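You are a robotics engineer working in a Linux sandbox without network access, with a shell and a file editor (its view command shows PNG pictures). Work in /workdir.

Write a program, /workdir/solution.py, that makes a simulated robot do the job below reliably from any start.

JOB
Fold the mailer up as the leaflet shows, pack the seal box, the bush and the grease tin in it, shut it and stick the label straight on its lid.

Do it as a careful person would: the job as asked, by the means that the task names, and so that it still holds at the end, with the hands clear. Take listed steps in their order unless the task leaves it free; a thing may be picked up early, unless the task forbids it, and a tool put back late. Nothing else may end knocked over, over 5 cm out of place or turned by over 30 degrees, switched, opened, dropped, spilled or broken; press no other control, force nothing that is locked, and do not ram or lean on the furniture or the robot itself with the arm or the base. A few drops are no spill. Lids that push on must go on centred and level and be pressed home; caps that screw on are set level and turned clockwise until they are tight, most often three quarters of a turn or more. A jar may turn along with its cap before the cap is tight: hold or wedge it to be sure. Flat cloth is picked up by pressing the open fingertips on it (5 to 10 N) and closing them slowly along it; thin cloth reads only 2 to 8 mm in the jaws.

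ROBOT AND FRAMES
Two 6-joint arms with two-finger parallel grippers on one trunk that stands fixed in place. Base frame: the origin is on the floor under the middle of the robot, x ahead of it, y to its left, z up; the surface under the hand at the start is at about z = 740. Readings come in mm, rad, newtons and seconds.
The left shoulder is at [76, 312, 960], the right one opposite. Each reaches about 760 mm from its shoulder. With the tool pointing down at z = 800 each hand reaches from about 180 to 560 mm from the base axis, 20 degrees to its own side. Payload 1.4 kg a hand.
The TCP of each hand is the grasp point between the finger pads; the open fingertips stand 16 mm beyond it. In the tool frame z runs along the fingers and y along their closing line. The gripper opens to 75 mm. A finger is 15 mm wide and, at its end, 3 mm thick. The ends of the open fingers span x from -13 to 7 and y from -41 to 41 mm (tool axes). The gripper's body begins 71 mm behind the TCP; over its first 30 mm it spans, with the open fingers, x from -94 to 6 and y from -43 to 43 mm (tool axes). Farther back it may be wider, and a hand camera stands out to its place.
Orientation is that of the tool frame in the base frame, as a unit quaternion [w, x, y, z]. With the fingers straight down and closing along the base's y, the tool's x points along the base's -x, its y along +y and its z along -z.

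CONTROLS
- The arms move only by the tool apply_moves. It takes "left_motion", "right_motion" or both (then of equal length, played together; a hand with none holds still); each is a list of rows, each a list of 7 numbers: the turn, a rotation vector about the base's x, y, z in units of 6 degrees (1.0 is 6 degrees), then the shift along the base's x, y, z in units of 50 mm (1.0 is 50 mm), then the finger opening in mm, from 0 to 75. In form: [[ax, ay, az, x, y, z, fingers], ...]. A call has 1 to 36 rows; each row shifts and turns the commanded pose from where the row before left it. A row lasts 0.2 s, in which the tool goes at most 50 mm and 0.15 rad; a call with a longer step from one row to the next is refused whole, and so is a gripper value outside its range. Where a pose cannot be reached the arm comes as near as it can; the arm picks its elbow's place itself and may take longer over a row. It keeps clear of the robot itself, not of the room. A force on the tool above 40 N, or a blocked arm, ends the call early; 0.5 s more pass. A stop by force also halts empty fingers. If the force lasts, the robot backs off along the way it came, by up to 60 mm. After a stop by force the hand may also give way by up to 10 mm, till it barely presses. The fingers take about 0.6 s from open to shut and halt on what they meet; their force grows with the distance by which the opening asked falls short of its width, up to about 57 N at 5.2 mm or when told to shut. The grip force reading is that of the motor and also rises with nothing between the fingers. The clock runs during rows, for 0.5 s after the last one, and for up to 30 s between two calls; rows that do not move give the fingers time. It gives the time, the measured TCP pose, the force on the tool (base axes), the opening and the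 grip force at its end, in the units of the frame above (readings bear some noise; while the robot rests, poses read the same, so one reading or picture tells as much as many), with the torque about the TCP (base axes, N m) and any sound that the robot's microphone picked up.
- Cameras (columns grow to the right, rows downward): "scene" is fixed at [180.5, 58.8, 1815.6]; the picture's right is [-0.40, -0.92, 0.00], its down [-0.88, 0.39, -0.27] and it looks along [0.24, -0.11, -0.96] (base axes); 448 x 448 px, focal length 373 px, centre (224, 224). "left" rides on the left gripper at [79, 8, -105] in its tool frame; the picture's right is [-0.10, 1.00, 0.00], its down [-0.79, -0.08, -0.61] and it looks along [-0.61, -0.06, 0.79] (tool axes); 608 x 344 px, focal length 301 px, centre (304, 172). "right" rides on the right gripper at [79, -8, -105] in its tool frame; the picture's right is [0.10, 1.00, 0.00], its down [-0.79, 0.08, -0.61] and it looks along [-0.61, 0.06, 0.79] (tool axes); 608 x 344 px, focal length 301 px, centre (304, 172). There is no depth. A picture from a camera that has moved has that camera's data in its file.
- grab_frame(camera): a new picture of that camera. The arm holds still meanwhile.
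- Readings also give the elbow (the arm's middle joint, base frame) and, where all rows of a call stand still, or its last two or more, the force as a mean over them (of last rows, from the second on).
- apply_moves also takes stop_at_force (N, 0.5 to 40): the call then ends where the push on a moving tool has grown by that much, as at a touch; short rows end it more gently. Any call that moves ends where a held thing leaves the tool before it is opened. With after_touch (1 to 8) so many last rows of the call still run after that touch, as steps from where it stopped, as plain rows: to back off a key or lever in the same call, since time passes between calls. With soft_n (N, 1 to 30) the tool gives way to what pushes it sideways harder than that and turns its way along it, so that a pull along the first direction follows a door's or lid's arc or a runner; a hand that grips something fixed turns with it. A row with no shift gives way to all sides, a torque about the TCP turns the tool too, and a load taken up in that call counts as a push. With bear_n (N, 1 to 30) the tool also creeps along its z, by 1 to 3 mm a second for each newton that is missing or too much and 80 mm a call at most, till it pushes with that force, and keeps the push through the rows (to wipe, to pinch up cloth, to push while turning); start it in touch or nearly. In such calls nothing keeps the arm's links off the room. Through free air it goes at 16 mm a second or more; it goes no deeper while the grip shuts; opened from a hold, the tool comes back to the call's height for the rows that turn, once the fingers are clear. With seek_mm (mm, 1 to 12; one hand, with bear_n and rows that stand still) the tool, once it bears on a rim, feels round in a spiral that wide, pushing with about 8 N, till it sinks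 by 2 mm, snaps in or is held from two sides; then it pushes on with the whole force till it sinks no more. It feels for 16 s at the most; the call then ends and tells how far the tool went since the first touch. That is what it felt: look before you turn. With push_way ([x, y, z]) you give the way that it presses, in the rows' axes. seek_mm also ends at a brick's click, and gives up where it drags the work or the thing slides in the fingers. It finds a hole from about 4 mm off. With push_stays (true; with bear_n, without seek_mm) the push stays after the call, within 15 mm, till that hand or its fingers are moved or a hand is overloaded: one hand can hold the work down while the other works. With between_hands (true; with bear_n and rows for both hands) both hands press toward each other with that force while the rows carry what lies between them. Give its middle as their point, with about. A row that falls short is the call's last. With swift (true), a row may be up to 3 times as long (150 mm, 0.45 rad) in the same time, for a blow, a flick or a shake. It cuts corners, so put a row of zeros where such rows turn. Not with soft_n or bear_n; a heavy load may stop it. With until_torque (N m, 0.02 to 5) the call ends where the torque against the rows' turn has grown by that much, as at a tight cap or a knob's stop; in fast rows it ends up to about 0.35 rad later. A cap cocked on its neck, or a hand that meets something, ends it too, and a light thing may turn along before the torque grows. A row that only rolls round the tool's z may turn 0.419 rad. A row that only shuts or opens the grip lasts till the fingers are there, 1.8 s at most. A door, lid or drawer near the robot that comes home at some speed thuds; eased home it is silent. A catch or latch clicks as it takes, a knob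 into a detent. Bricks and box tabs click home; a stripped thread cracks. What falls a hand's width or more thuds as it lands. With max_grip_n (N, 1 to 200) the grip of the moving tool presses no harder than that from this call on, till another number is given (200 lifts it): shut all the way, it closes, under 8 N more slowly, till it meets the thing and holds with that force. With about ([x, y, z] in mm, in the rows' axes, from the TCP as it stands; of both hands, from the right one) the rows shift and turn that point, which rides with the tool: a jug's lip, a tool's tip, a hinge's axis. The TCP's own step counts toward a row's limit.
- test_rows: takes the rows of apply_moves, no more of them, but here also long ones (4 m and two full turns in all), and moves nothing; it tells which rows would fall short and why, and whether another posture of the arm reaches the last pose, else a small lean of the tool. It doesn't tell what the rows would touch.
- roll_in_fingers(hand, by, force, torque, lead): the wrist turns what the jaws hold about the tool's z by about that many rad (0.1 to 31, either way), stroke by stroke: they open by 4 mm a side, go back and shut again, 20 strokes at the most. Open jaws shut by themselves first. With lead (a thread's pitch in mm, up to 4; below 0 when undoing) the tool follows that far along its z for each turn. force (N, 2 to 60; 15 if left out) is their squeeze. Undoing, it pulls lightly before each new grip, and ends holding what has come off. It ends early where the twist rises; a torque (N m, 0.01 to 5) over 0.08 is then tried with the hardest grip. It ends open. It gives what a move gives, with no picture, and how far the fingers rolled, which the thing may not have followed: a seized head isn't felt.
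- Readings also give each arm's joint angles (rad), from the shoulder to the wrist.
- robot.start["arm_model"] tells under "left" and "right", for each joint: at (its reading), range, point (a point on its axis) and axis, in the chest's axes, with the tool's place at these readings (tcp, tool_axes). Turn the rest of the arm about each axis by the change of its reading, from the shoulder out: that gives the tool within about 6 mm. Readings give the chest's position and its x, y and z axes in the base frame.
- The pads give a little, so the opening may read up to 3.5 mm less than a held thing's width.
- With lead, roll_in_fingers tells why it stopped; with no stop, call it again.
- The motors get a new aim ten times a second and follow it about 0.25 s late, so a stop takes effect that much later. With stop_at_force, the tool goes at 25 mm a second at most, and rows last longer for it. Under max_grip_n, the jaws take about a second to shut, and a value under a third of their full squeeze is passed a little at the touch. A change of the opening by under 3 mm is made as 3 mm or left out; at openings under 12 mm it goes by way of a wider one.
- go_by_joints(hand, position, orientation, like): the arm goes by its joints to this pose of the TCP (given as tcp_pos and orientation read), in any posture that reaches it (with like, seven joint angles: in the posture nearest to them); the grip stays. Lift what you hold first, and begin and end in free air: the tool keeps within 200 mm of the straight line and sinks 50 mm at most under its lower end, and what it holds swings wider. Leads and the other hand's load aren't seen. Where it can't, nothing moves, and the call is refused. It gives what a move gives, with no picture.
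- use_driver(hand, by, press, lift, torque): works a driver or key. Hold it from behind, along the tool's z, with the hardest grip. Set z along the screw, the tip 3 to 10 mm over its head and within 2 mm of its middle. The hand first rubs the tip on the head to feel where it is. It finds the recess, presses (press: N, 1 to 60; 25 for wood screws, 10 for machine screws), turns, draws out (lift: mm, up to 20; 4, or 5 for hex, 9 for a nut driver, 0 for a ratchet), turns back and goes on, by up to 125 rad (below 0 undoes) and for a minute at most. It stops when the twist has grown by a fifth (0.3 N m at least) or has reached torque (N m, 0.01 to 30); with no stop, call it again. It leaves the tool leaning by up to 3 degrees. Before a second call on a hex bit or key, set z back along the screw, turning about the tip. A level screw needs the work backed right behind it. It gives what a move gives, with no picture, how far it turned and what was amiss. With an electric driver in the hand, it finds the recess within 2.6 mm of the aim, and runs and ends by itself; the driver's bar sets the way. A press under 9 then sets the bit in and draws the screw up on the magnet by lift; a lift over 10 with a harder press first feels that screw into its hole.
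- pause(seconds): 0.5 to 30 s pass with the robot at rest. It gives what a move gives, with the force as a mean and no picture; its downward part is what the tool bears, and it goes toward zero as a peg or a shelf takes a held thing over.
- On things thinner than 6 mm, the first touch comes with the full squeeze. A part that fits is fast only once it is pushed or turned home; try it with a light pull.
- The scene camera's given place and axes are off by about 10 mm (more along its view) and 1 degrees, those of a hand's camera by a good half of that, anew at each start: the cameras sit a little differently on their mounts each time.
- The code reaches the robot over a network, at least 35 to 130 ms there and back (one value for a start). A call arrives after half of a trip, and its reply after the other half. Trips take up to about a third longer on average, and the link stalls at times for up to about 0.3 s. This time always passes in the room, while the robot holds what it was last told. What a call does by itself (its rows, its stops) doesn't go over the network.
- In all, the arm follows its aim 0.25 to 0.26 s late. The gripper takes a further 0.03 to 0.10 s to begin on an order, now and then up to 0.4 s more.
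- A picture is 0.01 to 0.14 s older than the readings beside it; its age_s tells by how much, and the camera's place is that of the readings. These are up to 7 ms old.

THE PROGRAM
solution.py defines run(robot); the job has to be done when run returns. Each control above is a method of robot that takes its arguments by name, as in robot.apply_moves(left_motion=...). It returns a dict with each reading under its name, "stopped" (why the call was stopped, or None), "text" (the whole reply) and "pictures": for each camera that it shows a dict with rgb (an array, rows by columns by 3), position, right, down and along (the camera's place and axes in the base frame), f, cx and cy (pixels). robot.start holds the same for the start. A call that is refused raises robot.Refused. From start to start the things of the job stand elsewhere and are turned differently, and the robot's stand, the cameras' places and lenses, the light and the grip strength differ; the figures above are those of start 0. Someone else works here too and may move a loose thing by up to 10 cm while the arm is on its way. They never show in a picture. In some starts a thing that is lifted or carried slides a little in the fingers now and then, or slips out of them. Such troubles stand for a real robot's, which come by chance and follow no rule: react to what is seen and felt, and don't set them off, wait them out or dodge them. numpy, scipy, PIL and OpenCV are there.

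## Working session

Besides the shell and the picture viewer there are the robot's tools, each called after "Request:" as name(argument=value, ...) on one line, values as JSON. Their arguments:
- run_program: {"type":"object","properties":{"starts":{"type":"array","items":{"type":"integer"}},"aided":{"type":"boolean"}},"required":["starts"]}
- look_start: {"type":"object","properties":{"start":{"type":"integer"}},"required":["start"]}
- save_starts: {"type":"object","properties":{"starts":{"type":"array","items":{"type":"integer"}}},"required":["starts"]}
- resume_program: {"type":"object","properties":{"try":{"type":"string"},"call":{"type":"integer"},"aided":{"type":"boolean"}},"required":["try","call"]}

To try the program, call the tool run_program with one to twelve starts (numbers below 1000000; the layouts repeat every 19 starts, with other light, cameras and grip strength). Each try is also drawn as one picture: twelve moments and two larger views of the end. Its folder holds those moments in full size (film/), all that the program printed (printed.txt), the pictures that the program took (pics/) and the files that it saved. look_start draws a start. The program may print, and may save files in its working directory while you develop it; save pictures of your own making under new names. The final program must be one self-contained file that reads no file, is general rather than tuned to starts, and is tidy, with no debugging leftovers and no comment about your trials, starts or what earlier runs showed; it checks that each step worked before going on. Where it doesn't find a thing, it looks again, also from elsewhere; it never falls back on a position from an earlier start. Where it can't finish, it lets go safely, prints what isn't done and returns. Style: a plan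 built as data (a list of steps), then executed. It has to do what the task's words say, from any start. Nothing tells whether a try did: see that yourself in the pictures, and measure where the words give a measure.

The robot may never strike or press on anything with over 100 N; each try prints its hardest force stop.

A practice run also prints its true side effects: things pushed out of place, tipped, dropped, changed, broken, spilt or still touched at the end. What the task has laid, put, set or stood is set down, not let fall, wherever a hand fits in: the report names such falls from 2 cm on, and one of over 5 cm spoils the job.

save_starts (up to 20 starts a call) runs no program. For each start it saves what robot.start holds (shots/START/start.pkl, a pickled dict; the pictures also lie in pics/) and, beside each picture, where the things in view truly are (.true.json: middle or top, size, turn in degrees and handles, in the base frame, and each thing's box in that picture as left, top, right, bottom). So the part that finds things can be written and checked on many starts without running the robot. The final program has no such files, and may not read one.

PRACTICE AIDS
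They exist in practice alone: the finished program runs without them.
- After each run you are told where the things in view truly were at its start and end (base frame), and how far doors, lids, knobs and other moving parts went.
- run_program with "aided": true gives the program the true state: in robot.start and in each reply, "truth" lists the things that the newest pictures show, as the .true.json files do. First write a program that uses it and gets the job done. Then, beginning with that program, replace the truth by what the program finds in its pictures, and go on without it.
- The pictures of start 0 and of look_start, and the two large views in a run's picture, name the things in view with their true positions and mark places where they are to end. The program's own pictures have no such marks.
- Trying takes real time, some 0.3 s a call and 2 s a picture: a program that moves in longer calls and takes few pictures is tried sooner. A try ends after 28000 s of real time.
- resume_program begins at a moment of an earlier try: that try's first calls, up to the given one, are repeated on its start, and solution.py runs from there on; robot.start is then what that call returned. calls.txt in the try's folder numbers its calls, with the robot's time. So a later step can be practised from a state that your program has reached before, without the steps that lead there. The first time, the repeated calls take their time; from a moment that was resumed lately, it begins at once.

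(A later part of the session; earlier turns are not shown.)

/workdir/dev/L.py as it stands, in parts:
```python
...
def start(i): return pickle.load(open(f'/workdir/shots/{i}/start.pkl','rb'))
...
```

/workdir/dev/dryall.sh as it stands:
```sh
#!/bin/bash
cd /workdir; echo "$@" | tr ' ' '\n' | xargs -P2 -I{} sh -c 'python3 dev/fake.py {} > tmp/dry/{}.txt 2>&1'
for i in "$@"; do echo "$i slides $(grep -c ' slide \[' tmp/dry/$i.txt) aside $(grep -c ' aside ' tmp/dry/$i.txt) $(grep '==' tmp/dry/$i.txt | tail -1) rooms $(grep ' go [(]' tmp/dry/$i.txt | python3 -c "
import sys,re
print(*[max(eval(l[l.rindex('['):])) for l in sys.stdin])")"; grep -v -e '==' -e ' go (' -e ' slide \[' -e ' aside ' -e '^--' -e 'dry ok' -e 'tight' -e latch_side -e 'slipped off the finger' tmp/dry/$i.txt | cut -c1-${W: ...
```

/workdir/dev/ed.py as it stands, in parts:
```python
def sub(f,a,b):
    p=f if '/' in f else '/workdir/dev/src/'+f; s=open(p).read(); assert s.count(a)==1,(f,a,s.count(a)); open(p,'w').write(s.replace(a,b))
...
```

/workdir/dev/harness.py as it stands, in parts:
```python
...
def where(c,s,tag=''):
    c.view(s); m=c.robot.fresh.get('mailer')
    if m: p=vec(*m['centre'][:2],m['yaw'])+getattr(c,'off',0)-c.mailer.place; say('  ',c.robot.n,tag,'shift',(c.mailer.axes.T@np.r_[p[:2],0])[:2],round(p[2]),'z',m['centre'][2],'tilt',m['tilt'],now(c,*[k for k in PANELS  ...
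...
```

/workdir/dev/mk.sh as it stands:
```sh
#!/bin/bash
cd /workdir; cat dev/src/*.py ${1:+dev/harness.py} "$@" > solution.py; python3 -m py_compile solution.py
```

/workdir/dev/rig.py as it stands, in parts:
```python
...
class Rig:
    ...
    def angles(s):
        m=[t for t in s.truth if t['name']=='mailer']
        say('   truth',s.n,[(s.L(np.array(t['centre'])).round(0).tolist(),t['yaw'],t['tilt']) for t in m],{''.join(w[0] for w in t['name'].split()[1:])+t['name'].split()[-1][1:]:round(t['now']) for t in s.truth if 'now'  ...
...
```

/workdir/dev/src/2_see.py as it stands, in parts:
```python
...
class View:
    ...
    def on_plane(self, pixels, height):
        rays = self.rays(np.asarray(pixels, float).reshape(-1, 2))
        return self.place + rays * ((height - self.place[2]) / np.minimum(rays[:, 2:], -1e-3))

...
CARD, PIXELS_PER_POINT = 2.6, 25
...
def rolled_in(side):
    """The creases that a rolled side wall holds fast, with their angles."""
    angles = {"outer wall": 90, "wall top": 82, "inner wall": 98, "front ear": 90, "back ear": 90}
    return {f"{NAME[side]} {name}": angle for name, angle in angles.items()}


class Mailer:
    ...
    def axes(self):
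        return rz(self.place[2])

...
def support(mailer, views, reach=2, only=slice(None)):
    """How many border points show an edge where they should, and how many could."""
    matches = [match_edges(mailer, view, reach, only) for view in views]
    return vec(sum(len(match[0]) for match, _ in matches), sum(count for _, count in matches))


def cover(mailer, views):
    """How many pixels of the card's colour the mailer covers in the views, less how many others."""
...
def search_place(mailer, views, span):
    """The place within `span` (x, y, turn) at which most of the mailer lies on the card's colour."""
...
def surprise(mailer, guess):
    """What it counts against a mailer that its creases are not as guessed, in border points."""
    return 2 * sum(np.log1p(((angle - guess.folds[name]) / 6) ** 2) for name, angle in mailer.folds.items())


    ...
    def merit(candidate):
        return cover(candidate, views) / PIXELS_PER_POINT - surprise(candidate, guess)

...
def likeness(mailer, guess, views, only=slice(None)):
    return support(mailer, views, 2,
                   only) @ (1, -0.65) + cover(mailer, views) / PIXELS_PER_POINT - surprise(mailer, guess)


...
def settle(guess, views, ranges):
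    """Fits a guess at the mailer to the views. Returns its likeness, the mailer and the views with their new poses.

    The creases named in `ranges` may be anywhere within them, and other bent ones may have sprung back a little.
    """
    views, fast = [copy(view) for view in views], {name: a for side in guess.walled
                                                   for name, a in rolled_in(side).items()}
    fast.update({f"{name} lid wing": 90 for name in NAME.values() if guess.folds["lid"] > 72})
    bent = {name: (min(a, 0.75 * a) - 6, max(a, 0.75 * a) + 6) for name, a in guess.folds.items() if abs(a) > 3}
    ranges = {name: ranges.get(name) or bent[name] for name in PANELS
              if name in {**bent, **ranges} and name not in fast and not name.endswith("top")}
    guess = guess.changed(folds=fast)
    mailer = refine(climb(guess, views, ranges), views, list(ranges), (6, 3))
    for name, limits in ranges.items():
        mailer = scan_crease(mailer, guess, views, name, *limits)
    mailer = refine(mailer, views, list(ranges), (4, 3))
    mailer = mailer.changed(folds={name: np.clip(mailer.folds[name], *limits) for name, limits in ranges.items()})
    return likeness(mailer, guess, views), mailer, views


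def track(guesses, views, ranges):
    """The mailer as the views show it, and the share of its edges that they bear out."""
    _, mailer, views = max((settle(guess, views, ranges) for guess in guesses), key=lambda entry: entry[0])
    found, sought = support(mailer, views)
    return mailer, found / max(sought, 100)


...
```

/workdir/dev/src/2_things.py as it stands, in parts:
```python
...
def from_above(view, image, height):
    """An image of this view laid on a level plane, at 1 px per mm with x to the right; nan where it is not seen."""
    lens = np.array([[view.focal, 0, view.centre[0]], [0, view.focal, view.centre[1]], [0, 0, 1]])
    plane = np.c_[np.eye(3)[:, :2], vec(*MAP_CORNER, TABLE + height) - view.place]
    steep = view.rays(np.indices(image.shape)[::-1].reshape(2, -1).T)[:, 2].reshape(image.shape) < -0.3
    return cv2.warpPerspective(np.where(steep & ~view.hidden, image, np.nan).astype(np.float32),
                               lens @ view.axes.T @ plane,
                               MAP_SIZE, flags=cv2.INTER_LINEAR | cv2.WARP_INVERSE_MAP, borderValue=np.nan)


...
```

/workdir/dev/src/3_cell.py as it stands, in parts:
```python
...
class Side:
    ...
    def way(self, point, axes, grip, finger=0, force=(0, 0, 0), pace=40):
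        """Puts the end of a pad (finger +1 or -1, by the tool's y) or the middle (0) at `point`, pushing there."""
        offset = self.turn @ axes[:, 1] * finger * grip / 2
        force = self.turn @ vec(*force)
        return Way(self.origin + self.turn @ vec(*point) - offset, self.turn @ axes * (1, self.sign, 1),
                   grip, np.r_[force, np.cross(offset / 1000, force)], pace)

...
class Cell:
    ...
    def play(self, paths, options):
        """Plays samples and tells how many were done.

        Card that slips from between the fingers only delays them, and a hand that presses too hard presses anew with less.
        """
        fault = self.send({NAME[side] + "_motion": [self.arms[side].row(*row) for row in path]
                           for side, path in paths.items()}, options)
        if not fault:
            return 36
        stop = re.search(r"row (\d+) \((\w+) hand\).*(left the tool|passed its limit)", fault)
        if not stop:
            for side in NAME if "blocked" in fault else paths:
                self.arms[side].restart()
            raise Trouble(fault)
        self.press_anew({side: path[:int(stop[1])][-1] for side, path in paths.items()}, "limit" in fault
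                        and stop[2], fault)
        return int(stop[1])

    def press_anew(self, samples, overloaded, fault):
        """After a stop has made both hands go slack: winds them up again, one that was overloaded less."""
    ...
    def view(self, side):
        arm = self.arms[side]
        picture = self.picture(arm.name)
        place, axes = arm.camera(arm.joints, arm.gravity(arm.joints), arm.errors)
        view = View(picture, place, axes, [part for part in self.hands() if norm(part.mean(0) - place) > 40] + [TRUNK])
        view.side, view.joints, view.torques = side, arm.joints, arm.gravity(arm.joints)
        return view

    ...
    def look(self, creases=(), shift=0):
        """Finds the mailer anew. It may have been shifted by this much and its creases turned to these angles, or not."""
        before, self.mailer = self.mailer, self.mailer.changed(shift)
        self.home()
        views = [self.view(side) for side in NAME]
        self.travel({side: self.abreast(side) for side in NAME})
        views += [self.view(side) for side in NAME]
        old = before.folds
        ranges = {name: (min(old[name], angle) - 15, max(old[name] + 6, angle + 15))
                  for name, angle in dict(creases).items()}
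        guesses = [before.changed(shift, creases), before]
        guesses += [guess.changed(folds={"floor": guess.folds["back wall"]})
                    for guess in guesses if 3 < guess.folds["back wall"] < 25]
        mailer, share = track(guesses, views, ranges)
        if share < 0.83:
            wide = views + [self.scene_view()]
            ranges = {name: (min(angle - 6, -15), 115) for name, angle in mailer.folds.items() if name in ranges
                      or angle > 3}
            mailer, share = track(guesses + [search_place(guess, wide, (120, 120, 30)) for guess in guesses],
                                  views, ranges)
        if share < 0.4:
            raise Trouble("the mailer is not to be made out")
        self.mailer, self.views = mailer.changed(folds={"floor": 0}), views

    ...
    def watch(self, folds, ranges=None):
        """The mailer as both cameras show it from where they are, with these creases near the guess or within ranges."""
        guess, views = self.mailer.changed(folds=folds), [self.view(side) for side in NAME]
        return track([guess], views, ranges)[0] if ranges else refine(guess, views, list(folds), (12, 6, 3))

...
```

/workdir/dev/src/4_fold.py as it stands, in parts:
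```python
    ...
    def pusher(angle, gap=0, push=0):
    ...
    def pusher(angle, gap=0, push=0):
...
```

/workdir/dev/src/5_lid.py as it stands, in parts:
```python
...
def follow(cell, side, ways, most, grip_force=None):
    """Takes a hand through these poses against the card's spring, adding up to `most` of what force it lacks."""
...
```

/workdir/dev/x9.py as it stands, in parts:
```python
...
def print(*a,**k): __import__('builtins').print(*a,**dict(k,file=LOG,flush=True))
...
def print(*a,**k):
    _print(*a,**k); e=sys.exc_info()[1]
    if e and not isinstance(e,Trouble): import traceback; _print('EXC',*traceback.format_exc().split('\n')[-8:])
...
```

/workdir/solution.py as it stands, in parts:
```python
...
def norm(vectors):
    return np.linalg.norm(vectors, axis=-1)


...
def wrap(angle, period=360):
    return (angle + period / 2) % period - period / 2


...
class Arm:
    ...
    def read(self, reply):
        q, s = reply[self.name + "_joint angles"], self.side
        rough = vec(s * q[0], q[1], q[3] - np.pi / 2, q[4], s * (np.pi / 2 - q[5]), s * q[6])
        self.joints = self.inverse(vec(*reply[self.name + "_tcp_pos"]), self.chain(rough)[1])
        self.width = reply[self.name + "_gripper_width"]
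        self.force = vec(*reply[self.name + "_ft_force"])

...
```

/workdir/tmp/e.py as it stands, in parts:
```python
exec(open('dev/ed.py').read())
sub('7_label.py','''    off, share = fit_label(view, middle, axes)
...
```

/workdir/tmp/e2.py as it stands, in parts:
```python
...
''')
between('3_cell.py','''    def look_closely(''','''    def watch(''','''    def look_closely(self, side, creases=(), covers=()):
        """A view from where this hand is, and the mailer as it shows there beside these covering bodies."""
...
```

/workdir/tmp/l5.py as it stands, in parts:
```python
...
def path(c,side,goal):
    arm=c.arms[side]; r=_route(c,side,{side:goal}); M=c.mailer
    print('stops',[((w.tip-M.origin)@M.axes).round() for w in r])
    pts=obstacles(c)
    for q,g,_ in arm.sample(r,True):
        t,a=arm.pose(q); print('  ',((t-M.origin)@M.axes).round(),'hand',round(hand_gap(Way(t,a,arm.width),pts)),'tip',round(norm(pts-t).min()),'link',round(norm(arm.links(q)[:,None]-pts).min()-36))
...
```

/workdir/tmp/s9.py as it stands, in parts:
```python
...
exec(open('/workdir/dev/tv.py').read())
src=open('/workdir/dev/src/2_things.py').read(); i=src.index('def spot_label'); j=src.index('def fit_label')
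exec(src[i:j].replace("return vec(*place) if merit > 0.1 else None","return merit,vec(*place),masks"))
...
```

```bash
cd /workdir/dev/src; sed -n 95,103p 4_fold.py; echo ---; sed -n 99,136p 5_lid.py; echo ---; sed -n 54,62p 6_pack.py; echo ---; sed -n 28,75p 7_label.py; echo ---; sed -n 168,170p 8_place.py; grep -n on_plane *.py ../*.py | head
```

```text
def dwell(cell, side, seconds):
    cell.move({side: [cell.arms[side].goal]}, still=int(5 * seconds))


def ease_back(pusher, reached, rest, gap):
    """Waypoints that follow a flap back to where it rests, and leave it."""
    return [pusher(angle) for angle in np.linspace(reached - 6, min(rest, reached - 6),
                                                   6)] + [pusher(min(rest, reached - 6), gap)]

---

def lead_lid(cell, side, bend=128):
    """Pinches the tuck flap against the lid and leads it in behind the front wall. Returns the mailer's side as seen."""
    frame = cell.side(side)
    upright = 90 - frame.folds["back wall"]

    def way(lid, tuck=bend, **options):
        roll = max(min(lid - upright - 31, 38), np.interp(tuck, (70, 115), (-4, -23)))
        return pincher(frame, "tuck flap", 20, 255, rx(roll) @ attitude(0, 53), tuck, lid,
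                       slack=np.interp(tuck, (103, 123), (22, 0)), **options)

    def leading(lid):
        return way(lid)._replace(load=np.r_[2.5 * frame.turn @ frame.spot("lid", 0, 180, {"lid": lid})[1], 0, 0, 0])

    def closing(first):
        lid, origin, back = first, frame.origin, frame.turn[:, 1]
        for end in first + 6, 71, 75, 79:
            yield from map(leading, [*np.arange(lid + 8, end - 3, 8), end, end])
            seen = cell.watch({"lid": end - 4, "tuck flap": bend},
                              {"lid": (first - 15, end + 10), "tuck flap": (95, 145)})
            lid, frame.origin = seen.folds["lid"], origin + back * ((seen.origin - cell.mailer.origin) @ back)
            if lid > 65:
                return
        cell.move({side: [way(45), way(first), way(first, 80, gap=12)]}, grip_force=200)
        raise Trouble("the lid sticks half way")

    leave = anchor(cell, -side) if frame.folds["lid"] < 20 else [cell.arms[-side].goal]
    cell.travel({side: withdrawn(way(frame.folds["lid"], frame.folds["tuck flap"], gap=18), 45)}, still=1)
    frame = cell.aim(side, ["lid", "tuck flap"])
    lid, start = frame.folds["lid"], min(frame.folds["tuck flap"], 99)
    pinched = max(upright + 5, lid - 10)
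    cell.move({side: [way(lid, start, gap=12)]})
    follow(cell, side, [way(np.interp(tuck, (start, 100, bend), (lid, min(lid + 12, pinched), pinched)), tuck,
                            push=1 + 0.06 * (min(tuck, 110) - start)) for tuck in np.linspace(start + 8, bend, 7)], 3,
           25)
    if cell.clamps(side, 4):
        follow(cell, side, [way(pinched)._replace(grip=way(pinched).grip + play) for play in (16, 16, 8, 0)], 4, 25)
    if cell.clamps(side, 9):
---
    place, (heading, lean, tilt) = cell.parts[name], pose
    hovers = [withdrawn(grasp_at(name, place, heading, angle, slant), 85)
              for slant in (tilt, 2 * tilt) for angle in np.linspace(min(lean, 0), lean, 4)]
    cell.travel({side: max(hovers, key=lambda way: min(cell.arms[side].room(way), 10))}, still=1)
    seen = sight_part(cell, name, side)
    cell.parts[name] = find_part(cell, name) if seen is None else seen
    return seen is not None and norm(seen[:2] - place[:2]) < 25 and (name != "seal box"
                                                                     or abs(wrap(seen[2] - place[2], 180)) < 12)

---
    return vec(*(mailer.origin + mailer.axes @ LABEL_GOAL)[:2], mailer.place[2])


def flattest(cell, place, height, turn, flip, points=np.zeros((0, 3))):
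    """The flattest grasp of a label at this place that the arm has room for, the more after failures, after its merit."""
    options = []
    for pitch in range(79, 54, -3):
        way = label_way(place, (turn, flip, pitch), height, LABEL_GAPE)
        ways = way, off_label(way, turn), raised(off_label(way, turn), 45)
        lack = max(0, 10 + 3 * len(cell.failures) - min(*map(cell.arms[RIGHT].room, ways), hand_gap(way, points) + 3))
        options.append((pitch - 5 * lack, (turn, flip, pitch)))
        if not lack:
            break
    return max(options)


def label_grasp(cell, goals=USUAL_GOALS, beside=np.zeros((0, 3))):
    """The grasp that best suits both the feeder, with these points beside it, and one of the goals, rather the first."""
    points, options = np.r_[feeder_points(cell.label, -19), beside], []
    for turn, flip in product(np.arange(-52.5, 53, 7.5), (1, -1)):
        merit, grasp = flattest(cell, cell.label, FEEDER_HEIGHT, turn, flip, points)
        if merit > 20:
            on_lid = max(flattest(cell, goal, LID_HEIGHT, turn, flip)[0] - 10 * rank for rank, goal in enumerate(goals))
            options.append((min(merit + 8, on_lid) + 0.1 * on_lid - 0.15 * abs(turn), grasp))
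    if not options:
        raise Trouble("the label is out of reach")
    return max(options)[1]


def look_at_label(cell):
    """Finds the label's place on the feeder anew, from as steeply above as the arm allows."""
    middle = vec(*cell.label[:2], TABLE + FEEDER_HEIGHT)
    hovers = [Way(middle + axes @ (22, 0, -85), axes, 75)
              for lean in (-10, 0, 15, 30) for heading in (180, 140) for axes in [attitude(heading, lean)]]
    for hover in [way for way in hovers if cell.arms[RIGHT].room(way) > 10][:3]:
        cell.travel({RIGHT: hover}, still=1)
        view = cell.view(RIGHT)
        for place in spot_label([view]), cell.label:
            if place is not None:
                off, share = fit_label(view, vec(*place[:2], middle[2]), rz(place[2]))
                if share > 0.6:
                    return place + off[:3]
    raise Trouble("the label is not on its feeder")


def take_label(cell):
    """Pinches the end of the label that stands out over the feeder, and peels it off. Returns the grasp."""
    cell.park(LEFT)
---
def slide_by_pressing(cell, shift):
    """Drags the mailer along the table under the fingertips of both hands, as far as they reach. Returns about how far."""
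    mailer = cell.mailer
2_see.py:78:    def on_plane(self, pixels, height):
```

```bash
cd /workdir; cat > tmp/e1.py <<'EOF'
exec(open('dev/ed.py').read())
sub('2_see.py','''    def on_plane(self, pixels, height):
        rays = self.rays(np.asarray(pixels, float).reshape(-1, 2))
        return self.place + rays * ((height - self.place[2]) / np.minimum(rays[:, 2:], -1e-3))

''','')
sub('2_see.py','''    return support(mailer, views, 2,
                   only) @ (1, -0.65) + cover(mailer, views) / PIXELS_PER_POINT - surprise(mailer, guess)
''','''    edges = support(mailer, views, 2, only) @ (1, -0.65)
    return edges + cover(mailer, views) / PIXELS_PER_POINT - surprise(mailer, guess)
''')
sub('2_see.py','''    views, fast = [copy(view) for view in views], {name: a for side in guess.walled
                                                   for name, a in rolled_in(side).items()}
''','''    views = [copy(view) for view in views]
    fast = {name: a for side in guess.walled for name, a in rolled_in(side).items()}
''')
p='dev/src/2_things.py'; s=open(p).read(); open(p,'w').write(s.lstrip('\n'))
sub('2_things.py','''    return cv2.warpPerspective(np.where(steep & ~view.hidden, image, np.nan).astype(np.float32),
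                               lens @ view.axes.T @ plane,
                               MAP_SIZE, flags=cv2.INTER_LINEAR | cv2.WARP_INVERSE_MAP, borderValue=np.nan)
''','''    usable = np.where(steep & ~view.hidden, image, np.nan).astype(np.float32)
    return cv2.warpPerspective(usable, lens @ view.axes.T @ plane, MAP_SIZE,
                               flags=cv2.INTER_LINEAR | cv2.WARP_INVERSE_MAP, borderValue=np.nan)
''')
sub('3_cell.py','''        Card that slips from between the fingers only delays them, and a hand that presses too hard presses anew with less.
''','''        Card that slips from the fingers only delays them, and a hand that presses too hard presses anew with less.
''')
sub('3_cell.py','''        self.press_anew({side: path[:int(stop[1])][-1] for side, path in paths.items()}, "limit" in fault
                        and stop[2], fault)
        return int(stop[1])
''','''        done, overloaded = int(stop[1]), "limit" in fault and stop[2]
        self.press_anew({side: path[:done][-1] for side, path in paths.items()}, overloaded, fault)
        return done
''')
sub('3_cell.py','"""Finds the mailer anew. It may have been shifted by this much and its creases turned to these angles, or not."""','"""Finds the mailer anew. It may have been shifted by this much and its creases turned to these angles."""')
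sub('3_cell.py','''            ranges = {name: (min(angle - 6, -15), 115) for name, angle in mailer.folds.items() if name in ranges
                      or angle > 3}
            mailer, share = track(guesses + [search_place(guess, wide, (120, 120, 30)) for guess in guesses],
                                  views, ranges)
''','''            ranges = {name: (min(angle - 6, -15), 115) for name, angle in mailer.folds.items()
                      if name in ranges or angle > 3}
            guesses += [search_place(guess, wide, (120, 120, 30)) for guess in guesses]
            mailer, share = track(guesses, views, ranges)
''')
sub('3_cell.py','"""The mailer as both cameras show it from where they are, with these creases near the guess or within ranges."""','"""The mailer as both cameras show it from where they are, with these creases near the guess or in ranges."""')
sub('4_fold.py','''    return [pusher(angle) for angle in np.linspace(reached - 6, min(rest, reached - 6),
                                                   6)] + [pusher(min(rest, reached - 6), gap)]
''','''    last = min(rest, reached - 6)
    return [pusher(angle) for angle in np.linspace(reached - 6, last, 6)] + [pusher(last, gap)]
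''')
sub('5_lid.py','"""Pinches the tuck flap against the lid and leads it in behind the front wall. Returns the mailer\'s side as seen."""','"""Pinches the tuck flap to the lid and leads it in behind the front wall. Returns the mailer\'s side as seen."""')
sub('5_lid.py','''    follow(cell, side, [way(np.interp(tuck, (start, 100, bend), (lid, min(lid + 12, pinched), pinched)), tuck,
                            push=1 + 0.06 * (min(tuck, 110) - start)) for tuck in np.linspace(start + 8, bend, 7)], 3,
           25)
''','''    pinching = [way(np.interp(tuck, (start, 100, bend), (lid, min(lid + 12, pinched), pinched)), tuck,
                    push=1 + 0.06 * (min(tuck, 110) - start)) for tuck in np.linspace(start + 8, bend, 7)]
    follow(cell, side, pinching, 3, 25)
''')
sub('6_pack.py','''    return seen is not None and norm(seen[:2] - place[:2]) < 25 and (name != "seal box"
                                                                     or abs(wrap(seen[2] - place[2], 180)) < 12)
''','''    return (seen is not None and norm(seen[:2] - place[:2]) < 25
            and (name != "seal box" or abs(wrap(seen[2] - place[2], 180)) < 12))
''')
sub('7_label.py','"""The flattest grasp of a label at this place that the arm has room for, the more after failures, after its merit."""','"""Merit and grasp: the flattest one of a label at this place that leaves the arm room, more after failures."""')
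sub('7_label.py','"""The grasp that best suits both the feeder, with these points beside it, and one of the goals, rather the first."""','"""The grasp that best suits the feeder, with these points beside it, and one of the goals, rather the first."""')
sub('8_place.py','"""Drags the mailer along the table under the fingertips of both hands, as far as they reach. Returns about how far."""','"""Drags the mailer under the fingertips of both hands, as far as they reach. Returns about how far."""')
EOF
python3 tmp/e1.py; dev/mk.sh; awk 'length>120{print FILENAME": "FNR": "$0}' solution.py; python3 - <<'EOF'
import re
s=open('/workdir/solution.py').read()
for m in re.finditer(r'\n{4,}',s): print('blank',s[:m.start()].count('\n'))
EOF
python3 -m pyflakes solution.py 2>&1 | head; python3 -m pycodestyle --max-line-length=120 solution.py 2>&1 | head; cat dev/src/9_plan.py
```

```text
python3.13: No module named pyflakes
python3.13: No module named pycodestyle
# ---------------------------------------------------------------- the plan

# A step: its action with the arguments for each way to do it, the angles at which it usually leaves the creases
# that it turns, the test that it has worked, and what to rehearse for it where that is not the action itself.
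Step = namedtuple("Step", "title action ways creases check sketch", defaults=(None,))
EITHER, MOST_TRIES = (RIGHT, LEFT), 8


def fold(title, least, creases, action, sides, *arguments):
    """A step that has worked if the first of its creases is seen at `least` degrees or more."""
    return Step(title, action, [(side, *arguments) for side in sides], creases,
                lambda cell: cell.mailer.folds[next(iter(creases))] >= least)


def ear_step(side, end):
    ear = f"{NAME[side]} {end} ear"
    return fold(f"fold the {ear} in", 78, {ear: 96, end + " wall": 66}, crease_ear, [side], end)


def wall_steps(side):
    outer, top, inner, wing = (f"{NAME[side]} {panel}"
                               for panel in ("outer wall", "wall top", "inner wall", "lid wing"))
    return [fold(f"raise the {outer}", 35,
                 {outer: 50, top: 8, inner: 1, wing: 0, "front wall": 72 if side == RIGHT else 88},
                 raise_side, [side]),
            Step(f"roll the {inner} in", roll_side, [(side,)],
                 {**rolled_in(side), wing: 0, "front wall": 88, "back wall": 88},
                 lambda cell: cell.clicked and side in cell.mailer.walled)]


PLAN = [
    fold("bend the back wall up", 6, {"back wall": 12, "right back ear": 2, "left back ear": 2},
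         bend_up, EITHER, *BACK_EDGE, 35),
    fold("lift the back wall", 32, {"back wall": 40, "right lid wing": 5, "left lid wing": 5}, lift_back_wall,
         EITHER[::-1]),
    fold("crease the back wall", 55, {"back wall": 78}, crease_back_wall, EITHER[::-1]),
    fold("bend the front wall up", 6, {"front wall": 11}, bend_up, EITHER, *FRONT_EDGE, 26),
    fold("bend the front wall further", 14, {"front wall": 17}, bend_up, EITHER, *FRONT_EDGE, 26),
    fold("crease the front wall", 55, {"front wall": 78}, crease_front_wall, EITHER),
    *(ear_step(side, end) for side in EITHER for end in ("back", "front")),
    *wall_steps(RIGHT),
    *wall_steps(LEFT),
    *(Step(f"pack the {name}", pack, [(name,)], {}, partial(packed, name=name), put_in) for name in PARTS),
    *(fold(f"fold the {name} lid wing in", 80, {name + " lid wing": 90}, crease_wing, [side])
      for side, name in NAME.items()),
    fold("fold the tuck flap in", 60, {"tuck flap": 68, "lid": -14}, crease_tuck, EITHER),
    Step("shut the lid", shut_lid, [(RIGHT,), (LEFT,)], {"lid": 90, "tuck flap": 89}, lid_shut),
    Step("lay the label on the lid", bring_label, [()], {}, partial(labelled, most_shift=40, most_turn=20),
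         sketch_label),
    Step("press the label on straight", smooth_label, [()], {}, partial(labelled, most_shift=15, most_turn=6)),
]


def back_off(cell):
    """Puts back a part that is held, lets go of the card, and draws the hands clear."""
    if cell.held_part:
        side, name, grasp = cell.held_part
        cell.travel({side: raised(grasp._replace(grip=0), 40)})
        set_down(cell, side, grasp, 30)
        cell.parts[name] = vec(*grasp.tip[:2], np.degrees(np.arctan2(grasp.axes[1, 0], grasp.axes[0, 0])))
    for side, arm in cell.arms.items():
        loose = Way(*arm.pose(), 0 if cell.holds(side) else min(arm.width + 18, 75), pace=15)
        retreats = [loose._replace(tip=withdrawn(loose, back).tip + (ahead, -side * out, up)) for back, ahead, out, up
                    in ((45, 0, 0, 45), (20, 10, 0, 70), (0, 30, 0, 70), (0, 30, 0, 30), (0, 10, 50, 50))]
        if loose.tip[2] < TABLE + 190 or cell.arms_gap({}) < 30:
            retreat = max(retreats, key=lambda way: min(arm.room(way), cell.arms_gap({side: way}) - 22, 8))
            for ways in [loose._replace(grip=arm.goal.grip)], [loose] * 4, [retreat]:
                with suppress(Trouble):
                    cell.move({side: ways}, grip_force=200 if ways[0].grip > arm.width else None)


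@contextmanager
def recovering(cell, title):
    """Reports trouble within, or a fit that has found too little to go by, and backs off."""
    try:
        yield
    except (Trouble, ValueError) as trouble:
        print(f"{title}: {trouble}")
        back_off(cell)


def look_round(cell):
    """Calibrates the arms, finds the job's things and maps the table; from other poses again if that fails."""
    for variant in range(3):
        with recovering(cell, "look round"):
            views = calibrate(cell, variant)
            label, parts = spot_label(views), {name: spot_part(name, views) for name in PARTS}
            for name, place in ("label", label), *parts.items():
                if place is None:
                    raise Trouble(f"the {name} is not to be seen")
            loose = np.concatenate([cell.mailer.surface(10)[:, :2]] + [part_rim(*part) for part in parts.items()])
            cell.label, cell.parts, cell.table = label, parts, Table(views, loose, label)
            return
    raise Trouble("the things of the job have not all been found")


def attempt(cell, steps):
    """Does the first of these steps and tells whether it has worked. If not, the way and place are noted."""
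    step, arguments = steps[0], steps[0].ways[0]
    with recovering(cell, step.title):
        arguments = make_room(cell, steps)
        step.action(cell, *arguments)
    place = cell.mailer.place
    for _ in range(3):
        with recovering(cell, step.title):
            cell.look(step.creases)
            if step.check(cell):
                return True
            cell.failures.append((arguments, place))
            return False
    raise Trouble(f"it is not to be seen how the try to {step.title} went")


def undone(cell, step, later):
    """Whether a step's first crease, on which a later step builds, has come much of the way back."""
    return any(name in later.creases and cell.mailer.folds[name] < min(0.75 * angle, 48)
               for name, angle in list(step.creases.items())[:1])


def carry_out(cell, to_do):
    """Works off a list of steps. One that fails is tried again, after those before it that have come undone."""
    failures = defaultdict(list)
    while to_do:
        step = to_do[0]
        cell.failures = failures[step.title]
        if step.creases and step.check(cell) or attempt(cell, to_do):
            del to_do[0]
        elif len(cell.failures) == MOST_TRIES:
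            raise Trouble(f"{MOST_TRIES} tries to {step.title} have failed")
        else:
            to_do[:0] = [earlier for earlier in PLAN[:PLAN.index(step)] if undone(cell, earlier, step)]


def run(robot):
    cell, to_do = Cell(robot), list(PLAN)
    try:
        look_round(cell)
        rehearse(cell, PLAN)
        carry_out(cell, to_do)
    except Exception as trouble:
        print(f"Stopped: {trouble}. Not done: {'; '.join(step.title for step in to_do)}.")
        with suppress(Trouble):
            back_off(cell)
    with suppress(Trouble):
        cell.park(RIGHT, LEFT)
```

```bash
cd /workdir; sed -n 72,181p dev/src/7_label.py
```

```text
def take_label(cell):
    """Pinches the end of the label that stands out over the feeder, and peels it off. Returns the grasp."""
    cell.park(LEFT)
    cell.label = look_at_label(cell)
    grasp, goal = label_grasp(cell), label_goal(cell.mailer)
    if flattest(cell, goal, LID_HEIGHT, *grasp[:2])[0] < LAYING_PITCH - 3:
        grasp = label_grasp(cell, [goal], obstacles(cell))
    pinch = label_way(cell.label, grasp, FEEDER_HEIGHT, LABEL_GAPE)
    cell.travel({RIGHT: raised(off_label(pinch, grasp[0]), 45)}, still=1)
    off, share = fit_label(cell.view(RIGHT), vec(*cell.label[:2], TABLE + FEEDER_HEIGHT), rz(cell.label[2]),
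                           any_height=True)
    if share > 0.5 and norm(off) < 18:
        pinch = label_way(cell.label + off[:3], grasp, FEEDER_HEIGHT + off[3] - 1, LABEL_GAPE)
    cell.move({RIGHT: [off_label(pinch, grasp[0], 2)]}, free=True)
    cell.move({RIGHT: [off_label(pinch, grasp[0]), pinch]}, still=1)
    cell.move({RIGHT: [pinch._replace(grip=0)]}, still=5, grip_force=20)
    lifted = raised(pinch._replace(tip=pinch.tip + 10 * pinch.axes[:, 2] * (1, 1, 0), grip=0), 35, 6)
    cell.move({RIGHT: [lifted, raised(lifted, 25, 10)]})
    return grasp


def label_presser(frame, u, v, force):
    """The left hand's pose that presses on the label at this point from its middle."""
    return frame.way((-LABEL_GOAL[0] - u, v, LID_HEIGHT + 2), attitude(0, 30), 22, force=-UP * force)


def overlook_lid(cell):
    """Takes the left hand to where its camera sees the whole lid between the open fingers, as steeply as it can."""
    ways = [cell.side(LEFT).way((-LABEL_GOAL[0], 0, LID_HEIGHT + 20) + axes @ (80, 0, -105), axes, 75)
            for lean in (3, 12, 22) for head in (0, -20, 20, 40) for axes in [attitude(head, lean)]]
    cell.travel({LEFT: max(ways, key=lambda way: min(cell.room(LEFT, way), cell.arms_gap({LEFT: way}) - 12, 16))},
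                still=1)
    cell.mailer = cell.mailer.changed(folds=SHUT)


def sight_label(cell, goal, grasp):
    """The place to aim at for the held label to come down on its goal, as the left hand's camera sees both."""
    turn, flip, pitch = grasp
    axes = rz(goal[2] + turn) @ rx(pitch - 90) @ rz(-turn) @ rx(-LABEL_DROOP)
    middle = cell.arms[RIGHT].pose()[0] + LABEL_PINCH * axes[:, 1] - LABEL_SAG * UP
    view, mailer = cell.look_closely(LEFT, covers=[middle + block((-42, 42), (-52, 52), (0,)) @ axes.T])
    fits = [(start, *fit_label(view, middle + start, axes)) for start in block((0, -16, 16), (0, -16, 16), (0,))]
    start, off, share = max(fits, key=lambda fit: fit[2] - 0.003 * norm(fit[0]))
    if share < 0.25:
        cell.held_label = None
        raise Trouble("the label is not in the fingers")
    return label_goal(mailer) - start - off[:3] - (0, 0, LABEL_TWIST * (flip > 0))


def lay_label(cell, grasp, sight=sight_label):
    """Lays the held label on the lid, far end first, and draws the finger out while the other hand holds it down."""
    frame, goal = cell.side(LEFT), label_goal(cell.mailer)
    length = LABEL_SIZE[0] / 2 + LABEL_PINCH
    touch = length * sind(90 - grasp[2] + LABEL_DROOP)

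    def lowered(height):
        way = label_way(goal, grasp, LID_HEIGHT + height, pace=5)
        shortening = length - np.sqrt(length ** 2 - min(height, touch) ** 2)
        return way._replace(tip=way.tip + shortening * unit(way.axes[:, 2] * (1, 1, 0)))

    cell.travel({RIGHT: lowered(touch + 45)._replace(pace=30)}, still=1)
    cell.move({RIGHT: [lowered(touch + 18)]}, free=True)
    overlook_lid(cell)
    goal = sight(cell, goal, grasp)
    cell.move({RIGHT: [lowered(touch + 16)]}, free=True, still=1)
    cell.move({RIGHT: [lowered(height) for height in (touch + 14, touch, touch * 0.7, touch * 0.4, 5)]})
    cell.move({LEFT: landing(label_presser(frame, 0, 22, 7), 35)})
    held, cell.held_label = cell.arms[RIGHT].goal, None
    loose = held._replace(tip=held.tip - 8 * grasp[1] * held.axes[:, 1], grip=16)
    clear = off_label(loose, grasp[0])._replace(pace=4)
    cell.move({RIGHT: [loose] * 3 + [clear, raised(clear, 45)]}, grip_force=200)
    let_go(cell, LEFT)


def smooth_label(cell):
    """Presses the label on all over, from its middle outward; last and hardest at the front, which seats the lid."""
    frame = cell.side(LEFT)
    cell.park(RIGHT)
    cell.travel({LEFT: raised(label_presser(frame, 0, 0, 7), 50)}, still=1)
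    for v, force in (0, 7), (27, 7), (-27, 10):
        cell.move({LEFT: [way for u in (0, -25, 25) for press in [label_presser(frame, u, v, force)]
                          for way in landing(press, 16)[::2] + [press, press, raised(press, 0), raised(press, 16)]]})
    let_go(cell, LEFT)


def bring_label(cell):
    cell.held_label = cell.held_label or take_label(cell)
    merit, grasp = flattest(cell, label_goal(cell.mailer), LID_HEIGHT, *cell.held_label[:2])
    if merit < 20:
        raise Trouble("the lid is out of the label's reach")
    lay_label(cell, grasp)
    cell.park(RIGHT, LEFT)


def sketch_label(cell):
    """What is rehearsed of bringing the label: the arm's bulk at the feeder, and the poses at the lid."""
    grasp = label_grasp(cell)
    pinch = label_way(cell.label, grasp, FEEDER_HEIGHT, LABEL_GAPE)
    cell.bulk = np.concatenate([cell.arms[RIGHT].body(way) for way in (pinch, off_label(pinch, grasp[0], 2))])
    lay_label(cell, (*grasp[:2], LAYING_PITCH), lambda cell, goal, grasp: goal)


def labelled(cell, most_shift, most_turn):
    """Whether the label is seen lying on the lid, no further off its goal than this."""
    cell.park(RIGHT)
    overlook_lid(cell)
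    view, mailer = cell.look_closely(LEFT)
    off, share = fit_label(view, vec(*label_goal(mailer)[:2], TABLE + LID_HEIGHT), mailer.axes)
    return share > 0.5 and norm(off[:2]) < most_shift and abs(off[2]) < most_turn
```

```bash
cd /workdir; dev/mk.sh dev/x9.py; time OMP_NUM_THREADS=1 FAST=1 N=2 dev/dryall.sh 2 6 16 13 2>&1 | tail -30 | cut -c1-200; dev/mk.sh; rm -rf dev/src_122; cp -r dev/src dev/src_122; wc -l solution.py; grep -n "truth\|open(\|print(" solution.py
```

```text
2 slides 7 aside 3 == call 566 t=1115 press the label on straight ok rooms 11 12 16 29 28 36 21 37 24 23 11 16 32 41 95 94 76 16 41 32 34 38 23
6 slides 7 aside 4 == call 571 t=1098 press the label on straight ok rooms 41 31 38 32 31 21 36 35 26 22 34 61 24 52 95 95 77 41 36 30 36 45 29
16 slides 4 aside 2 == call 522 t=1015 press the label on straight ok rooms 21 41 25 26 27 11 46 29 37 20 23 32 50 67 92 95 64 22 22 37 31 42 25
13 slides 8 aside 3 == call 576 t=1105 press the label on straight ok rooms 3 4 11 29 29 17 31 26 31 25 21 34 23 52 76 76 76 26 41 30 36 35 28
2617 solution.py
2550:        print(f"{title}: {trouble}")
2613:        print(f"Stopped: {trouble}. Not done: {'; '.join(step.title for step in to_do)}.")
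real	2m54.209s
user	5m23.006s
sys	0m5.930s
```

Request:
run_program(starts=[173,174,175,176,177,178,179,180,181,182,183,184])

```text
start 173: the program ran to its end; ended at 1871 s after 1195 calls; force stops 0; side effects: none; picture: runs/122_start173/film.png
truly, at the start (base frame, mm): mailer middle [431.0, 134.0, 741.0], turned -86.0 degrees; seal box middle [308.0, 402.0, 748.0], turned -155.0 degrees; mailer inside top [435.0, 135.0, 743.0], turned -86.0 degrees; bush middle [572.0, 328.0, 749.0], turned 164.0 degrees; grease tin middle [525.0, 404.0, 749.0], turned -95.0 degrees; label middle [466.0, -234.0, 815.0], turned -88.0 degrees; mailer right front ear middle [357.0, 18.0, 741.0], turned to -0.0 degrees (shut 90.0, open 0.0); mailer front wall middle [348.0, 128.0, 741.0], turned to 0.0 degrees (shut 90.0, open 0.0); mailer left front ear middle [341.0, 239.0, 741.0], turned to -0.0 degrees (shut 90.0, open 0.0); mailer left inner wall middle [417.0, 320.0, 741.0], turned to 0.0 degrees (shut 90.0, open 0.0); mailer left wall top middle [420.0, 287.0, 741.0], turned to 0.0 degrees (shut 90.0, open 0.0); mailer right outer wall middle [440.0, 14.0, 741.0], turned to -0.0 degrees (shut 90.0, open 0.0); mailer right wall top middle [442.0, -19.0, 741.0], turned to 0.0 degrees (shut 90.0, open 0.0); mailer right inner wall middle [445.0, -51.0, 741.0], turned to 0.0 degrees (shut 90.0, open 0.0); mailer left outer wall middle [422.0, 255.0, 741.0], turned to -0.0 degrees (shut 90.0, open 0.0); mailer left back ear middle [505.0, 251.0, 741.0], turned to 0.0 degrees (shut 90.0, open 0.0)
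truly, at the end (base frame, mm): mailer middle [437.0, 76.0, 741.0], turned -87.0 degrees; seal box middle [448.0, 39.0, 751.0], turned -179.0 degrees; mailer inside top [441.0, 76.0, 743.0], turned -87.0 degrees; bush middle [648.0, 340.0, 749.0], turned 165.0 degrees; grease tin middle [462.0, 112.0, 752.0], turned -102.0 degrees; label middle [466.0, -234.0, 815.0], turned -88.0 degrees; mailer left wall top middle [433.0, 163.0, 801.0], turned to 81.0 degrees (shut 90.0, open 0.0); mailer left lid wing middle [488.0, 179.0, 853.0], turned to -1.6 degrees (shut 90.0, open 0.0); label feeder middle [503.0, -233.0, 777.0], turned -88.0 degrees; mailer left outer wall middle [433.0, 166.0, 771.0], turned to 89.6 degrees (shut 90.0, open 0.0); mailer front wall middle [382.0, 73.0, 771.0], turned to 89.3 degrees (shut 90.0, open 0.0); mailer lid middle [492.0, 78.0, 853.0], turned to -0.6 degrees (shut 90.0, open 0.0); mailer back wall middle [491.0, 78.0, 771.0], turned to 89.6 degrees (shut 90.0, open 0.0); mailer right wall top middle [440.0, -12.0, 801.0], turned to 82.2 degrees (shut 90.0, open 0.0); mailer right lid wing middle [497.0, -23.0, 853.0], turned to -1.1 degrees (shut 90.0, open 0.0); mailer right outer wall middle [441.0, -15.0, 771.0], turned to 89.6 degrees (shut 90.0, open 0.0)
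truly, parts that move: mailer right front ear turns from 90 (shut) to 0 (open) degrees: -0 at the start, -0 to 166.6 on the way, 89.5 at the end; mailer front wall turns from 90 (shut) to 0 (open) degrees: 0 at the start, 0 to 126.6 on the way, 89.3 at the end; mailer left front ear turns from 90 (shut) to 0 (open) degrees: -0 at the start, -0 to 165.9 on the way, 89.5 at the end; mailer left inner wall turns from 90 (shut) to 0 (open) degrees: 0 at the start, 0 to 110.9 on the way, 98.2 at the end; mailer left wall top turns from 90 (shut) to 0 (open) degrees: 0 at the start, -0.1 to 97.8 on the way, 81 at the end; mailer right outer wall turns from 90 (shut) to 0 (open) degrees: -0 at the start, -0.2 to 90.5 on the way, 89.6 at the end; mailer right wall top turns from 90 (shut) to 0 (open) degrees: 0 at the start, -0.3 to 97.8 on the way, 82.2 at the end; mailer right inner wall turns from 90 (shut) to 0 (open) degrees: 0 at the start, 0 to 106.2 on the way, 97 at the end
bend the back wall up: the bush is not to be got hold of
bend the back wall up: the bush is not to be got hold of
bend the back wall up: the bush is not to be seen
pack the bush: the bush is not to be got hold of
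pack the bush: the bush is not to be seen
pack the bush: the bush is not to be seen
pack the bush: the bush is not to be seen
pack the bush: the bush is not to be seen
Stopped: it is not to be seen how the try to pack the bush went. Not done: pack the bush; fold the right lid wing in; fold the left lid wing in; fold the tuck flap in; shut the lid; lay the label on the lid; press the label on straight.

start 174: the program did not end by itself; ended at 77 s after 49 calls; force stops 0; side effects: none; picture: runs/122_start174/film.png
truly, at the start (base frame, mm): mailer middle [245.0, 94.0, 741.0], turned -115.0 degrees; seal box middle [281.0, 374.0, 748.0], turned 87.0 degrees; mailer inside top [248.0, 93.0, 743.0], turned -115.0 degrees; bush middle [366.0, 400.0, 749.0], turned -15.0 degrees; grease tin middle [502.0, 329.0, 749.0], turned 42.0 degrees; label middle [472.0, -247.0, 815.0], turned -105.0 degrees; mailer right back ear middle [272.0, -41.0, 741.0], turned to 0.0 degrees (shut 90.0, open 0.0); mailer back wall middle [320.0, 59.0, 741.0], turned to -0.0 degrees (shut 90.0, open 0.0); mailer right outer wall middle [193.0, -15.0, 741.0], turned to -0.0 degrees (shut 90.0, open 0.0); mailer right wall top middle [179.0, -44.0, 741.0], turned to 0.0 degrees (shut 90.0, open 0.0); mailer right lid wing middle [352.0, -68.0, 741.0], turned to 0.0 degrees (shut 90.0, open 0.0); mailer lid middle [394.0, 24.0, 741.0], turned to -0.0 degrees (shut 90.0, open 0.0); mailer right inner wall middle [165.0, -74.0, 741.0], turned to 0.0 degrees (shut 90.0, open 0.0); mailer front wall middle [169.0, 130.0, 741.0], turned to 0.0 degrees (shut 90.0, open 0.0); mailer left back ear middle [366.0, 160.0, 741.0], turned to 0.0 degrees (shut 90.0, open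 0.0); mailer left inner wall middle [324.0, 262.0, 741.0], turned to 0.0 degrees (shut 90.0, open 0.0)
truly, at the end (base frame, mm): mailer middle [245.0, 94.0, 741.0], turned -115.0 degrees; seal box middle [281.0, 374.0, 748.0], turned 87.0 degrees; mailer inside top [248.0, 93.0, 743.0], turned -115.0 degrees; bush middle [366.0, 400.0, 749.0], turned -15.0 degrees; grease tin middle [502.0, 329.0, 749.0], turned 42.0 degrees; label middle [472.0, -247.0, 815.0], turned -105.0 degrees; mailer left inner wall middle [324.0, 262.0, 741.0], turned to 0.0 degrees (shut 90.0, open 0.0); mailer left wall top middle [310.0, 233.0, 741.0], turned to 0.0 degrees (shut 90.0, open 0.0); mailer left front ear middle [218.0, 230.0, 741.0], turned to -0.0 degrees (shut 90.0, open 0.0); mailer left outer wall middle [296.0, 203.0, 741.0], turned to -0.0 degrees (shut 90.0, open 0.0); label feeder middle [509.0, -257.0, 777.0], turned -105.0 degrees; mailer left back ear middle [366.0, 160.0, 741.0], turned to 0.0 degrees (shut 90.0, open 0.0); mailer front wall middle [169.0, 130.0, 741.0], turned to 0.0 degrees (shut 90.0, open 0.0); mailer left lid wing middle [438.0, 115.0, 741.0], turned to 0.0 degrees (shut 90.0, open 0.0); mailer right lid wing middle [352.0, -68.0, 741.0], turned to 0.0 degrees (shut 90.0, open 0.0); mailer back wall middle [320.0, 59.0, 741.0], turned to -0.0 degrees (shut 90.0, open 0.0)
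truly, parts that move: mailer right back ear turns from 90 (shut) to 0 (open) degrees: 0 at the start, 0 to 0 on the way, 0 at the end; mailer back wall turns from 90 (shut) to 0 (open) degrees: -0 at the start, -0 to -0 on the way, -0 at the end; mailer right outer wall turns from 90 (shut) to 0 (open) degrees: -0 at the start, -0 to -0 on the way, -0 at the end; mailer right wall top turns from 90 (shut) to 0 (open) degrees: 0 at the start, 0 to 0 on the way, 0 at the end; mailer right lid wing turns from 90 (shut) to 0 (open) degrees: 0 at the start, 0 to 0 on the way, 0 at the end; mailer lid turns from 90 (shut) to 0 (open) degrees: -0 at the start, -0 to -0 on the way, -0 at the end; mailer right inner wall turns from 90 (shut) to 0 (open) degrees: 0 at the start, 0 to 0 on the way, 0 at the end; mailer front wall turns from 90 (shut) to 0 (open) degrees: 0 at the start, 0 to 0 on the way, 0 at the end

start 175: the program ran to its end; ended at 1325 s after 646 calls; force stops 1, the hardest at 40 N; side effects: none; picture: runs/122_start175/film.png
truly, at the start (base frame, mm): mailer middle [431.0, 57.0, 741.0], turned -80.0 degrees; seal box middle [625.0, 282.0, 748.0], turned -85.0 degrees; mailer inside top [435.0, 58.0, 743.0], turned -80.0 degrees; bush middle [502.0, 363.0, 749.0], turned -80.0 degrees; grease tin middle [606.0, 395.0, 749.0], turned 91.0 degrees; label middle [601.0, -332.0, 815.0], turned -90.0 degrees; mailer front wall middle [350.0, 42.0, 741.0], turned to 0.0 degrees (shut 90.0, open 0.0); mailer right front ear middle [371.0, -67.0, 741.0], turned to -0.0 degrees (shut 90.0, open 0.0); mailer left front ear middle [330.0, 151.0, 741.0], turned to -0.0 degrees (shut 90.0, open 0.0); mailer right outer wall middle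 [453.0, -61.0, 741.0], turned to -0.0 degrees (shut 90.0, open 0.0); mailer right wall top middle [459.0, -94.0, 741.0], turned to 0.0 degrees (shut 90.0, open 0.0); mailer right inner wall middle [465.0, -125.0, 741.0], turned to 0.0 degrees (shut 90.0, open 0.0); mailer left outer wall middle [409.0, 176.0, 741.0], turned to -0.0 degrees (shut 90.0, open 0.0); mailer back wall middle [514.0, 72.0, 741.0], turned to -0.0 degrees (shut 90.0, open 0.0); mailer right back ear middle [532.0, -37.0, 741.0], turned to 0.0 degrees (shut 90.0, open 0.0); mailer left wall top middle [403.0, 208.0, 741.0], turned to 0.0 degrees (shut 90.0, open 0.0)
truly, at the end (base frame, mm): label middle [433.0, 1.0, 800.0], turned -81.0 degrees; mailer left wall top middle [414.0, 105.0, 801.0], turned to 83.0 degrees (shut 90.0, open 0.0); mailer left outer wall middle [413.0, 108.0, 771.0], turned to 89.6 degrees (shut 90.0, open 0.0); mailer left inner wall middle [415.0, 101.0, 772.0], turned to 96.3 degrees (shut 90.0, open 0.0); mailer left lid wing middle [417.0, 97.0, 777.0], turned to 91.7 degrees (shut 90.0, open 0.0); mailer right wall top middle [447.0, -67.0, 801.0], turned to 80.6 degrees (shut 90.0, open 0.0); mailer right outer wall middle [448.0, -70.0, 771.0], turned to 89.6 degrees (shut 90.0, open 0.0); mailer right inner wall middle [446.0, -63.0, 773.0], turned to 98.6 degrees (shut 90.0, open 0.0); mailer lid middle [431.0, 19.0, 798.0], turned to 91.5 degrees (shut 90.0, open 0.0); mailer right lid wing middle [446.0, -58.0, 777.0], turned to 92.0 degrees (shut 90.0, open 0.0); label feeder middle [639.0, -333.0, 777.0], turned -90.0 degrees; mailer front wall middle [377.0, 9.0, 771.0], turned to 89.4 degrees (shut 90.0, open 0.0); mailer tuck flap middle [380.0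, 9.0, 770.0], turned to 88.1 degrees (shut 90.0, open 0.0); mailer back wall middle [483.0, 29.0, 771.0], turned to 91.0 degrees (shut 90.0, open 0.0)
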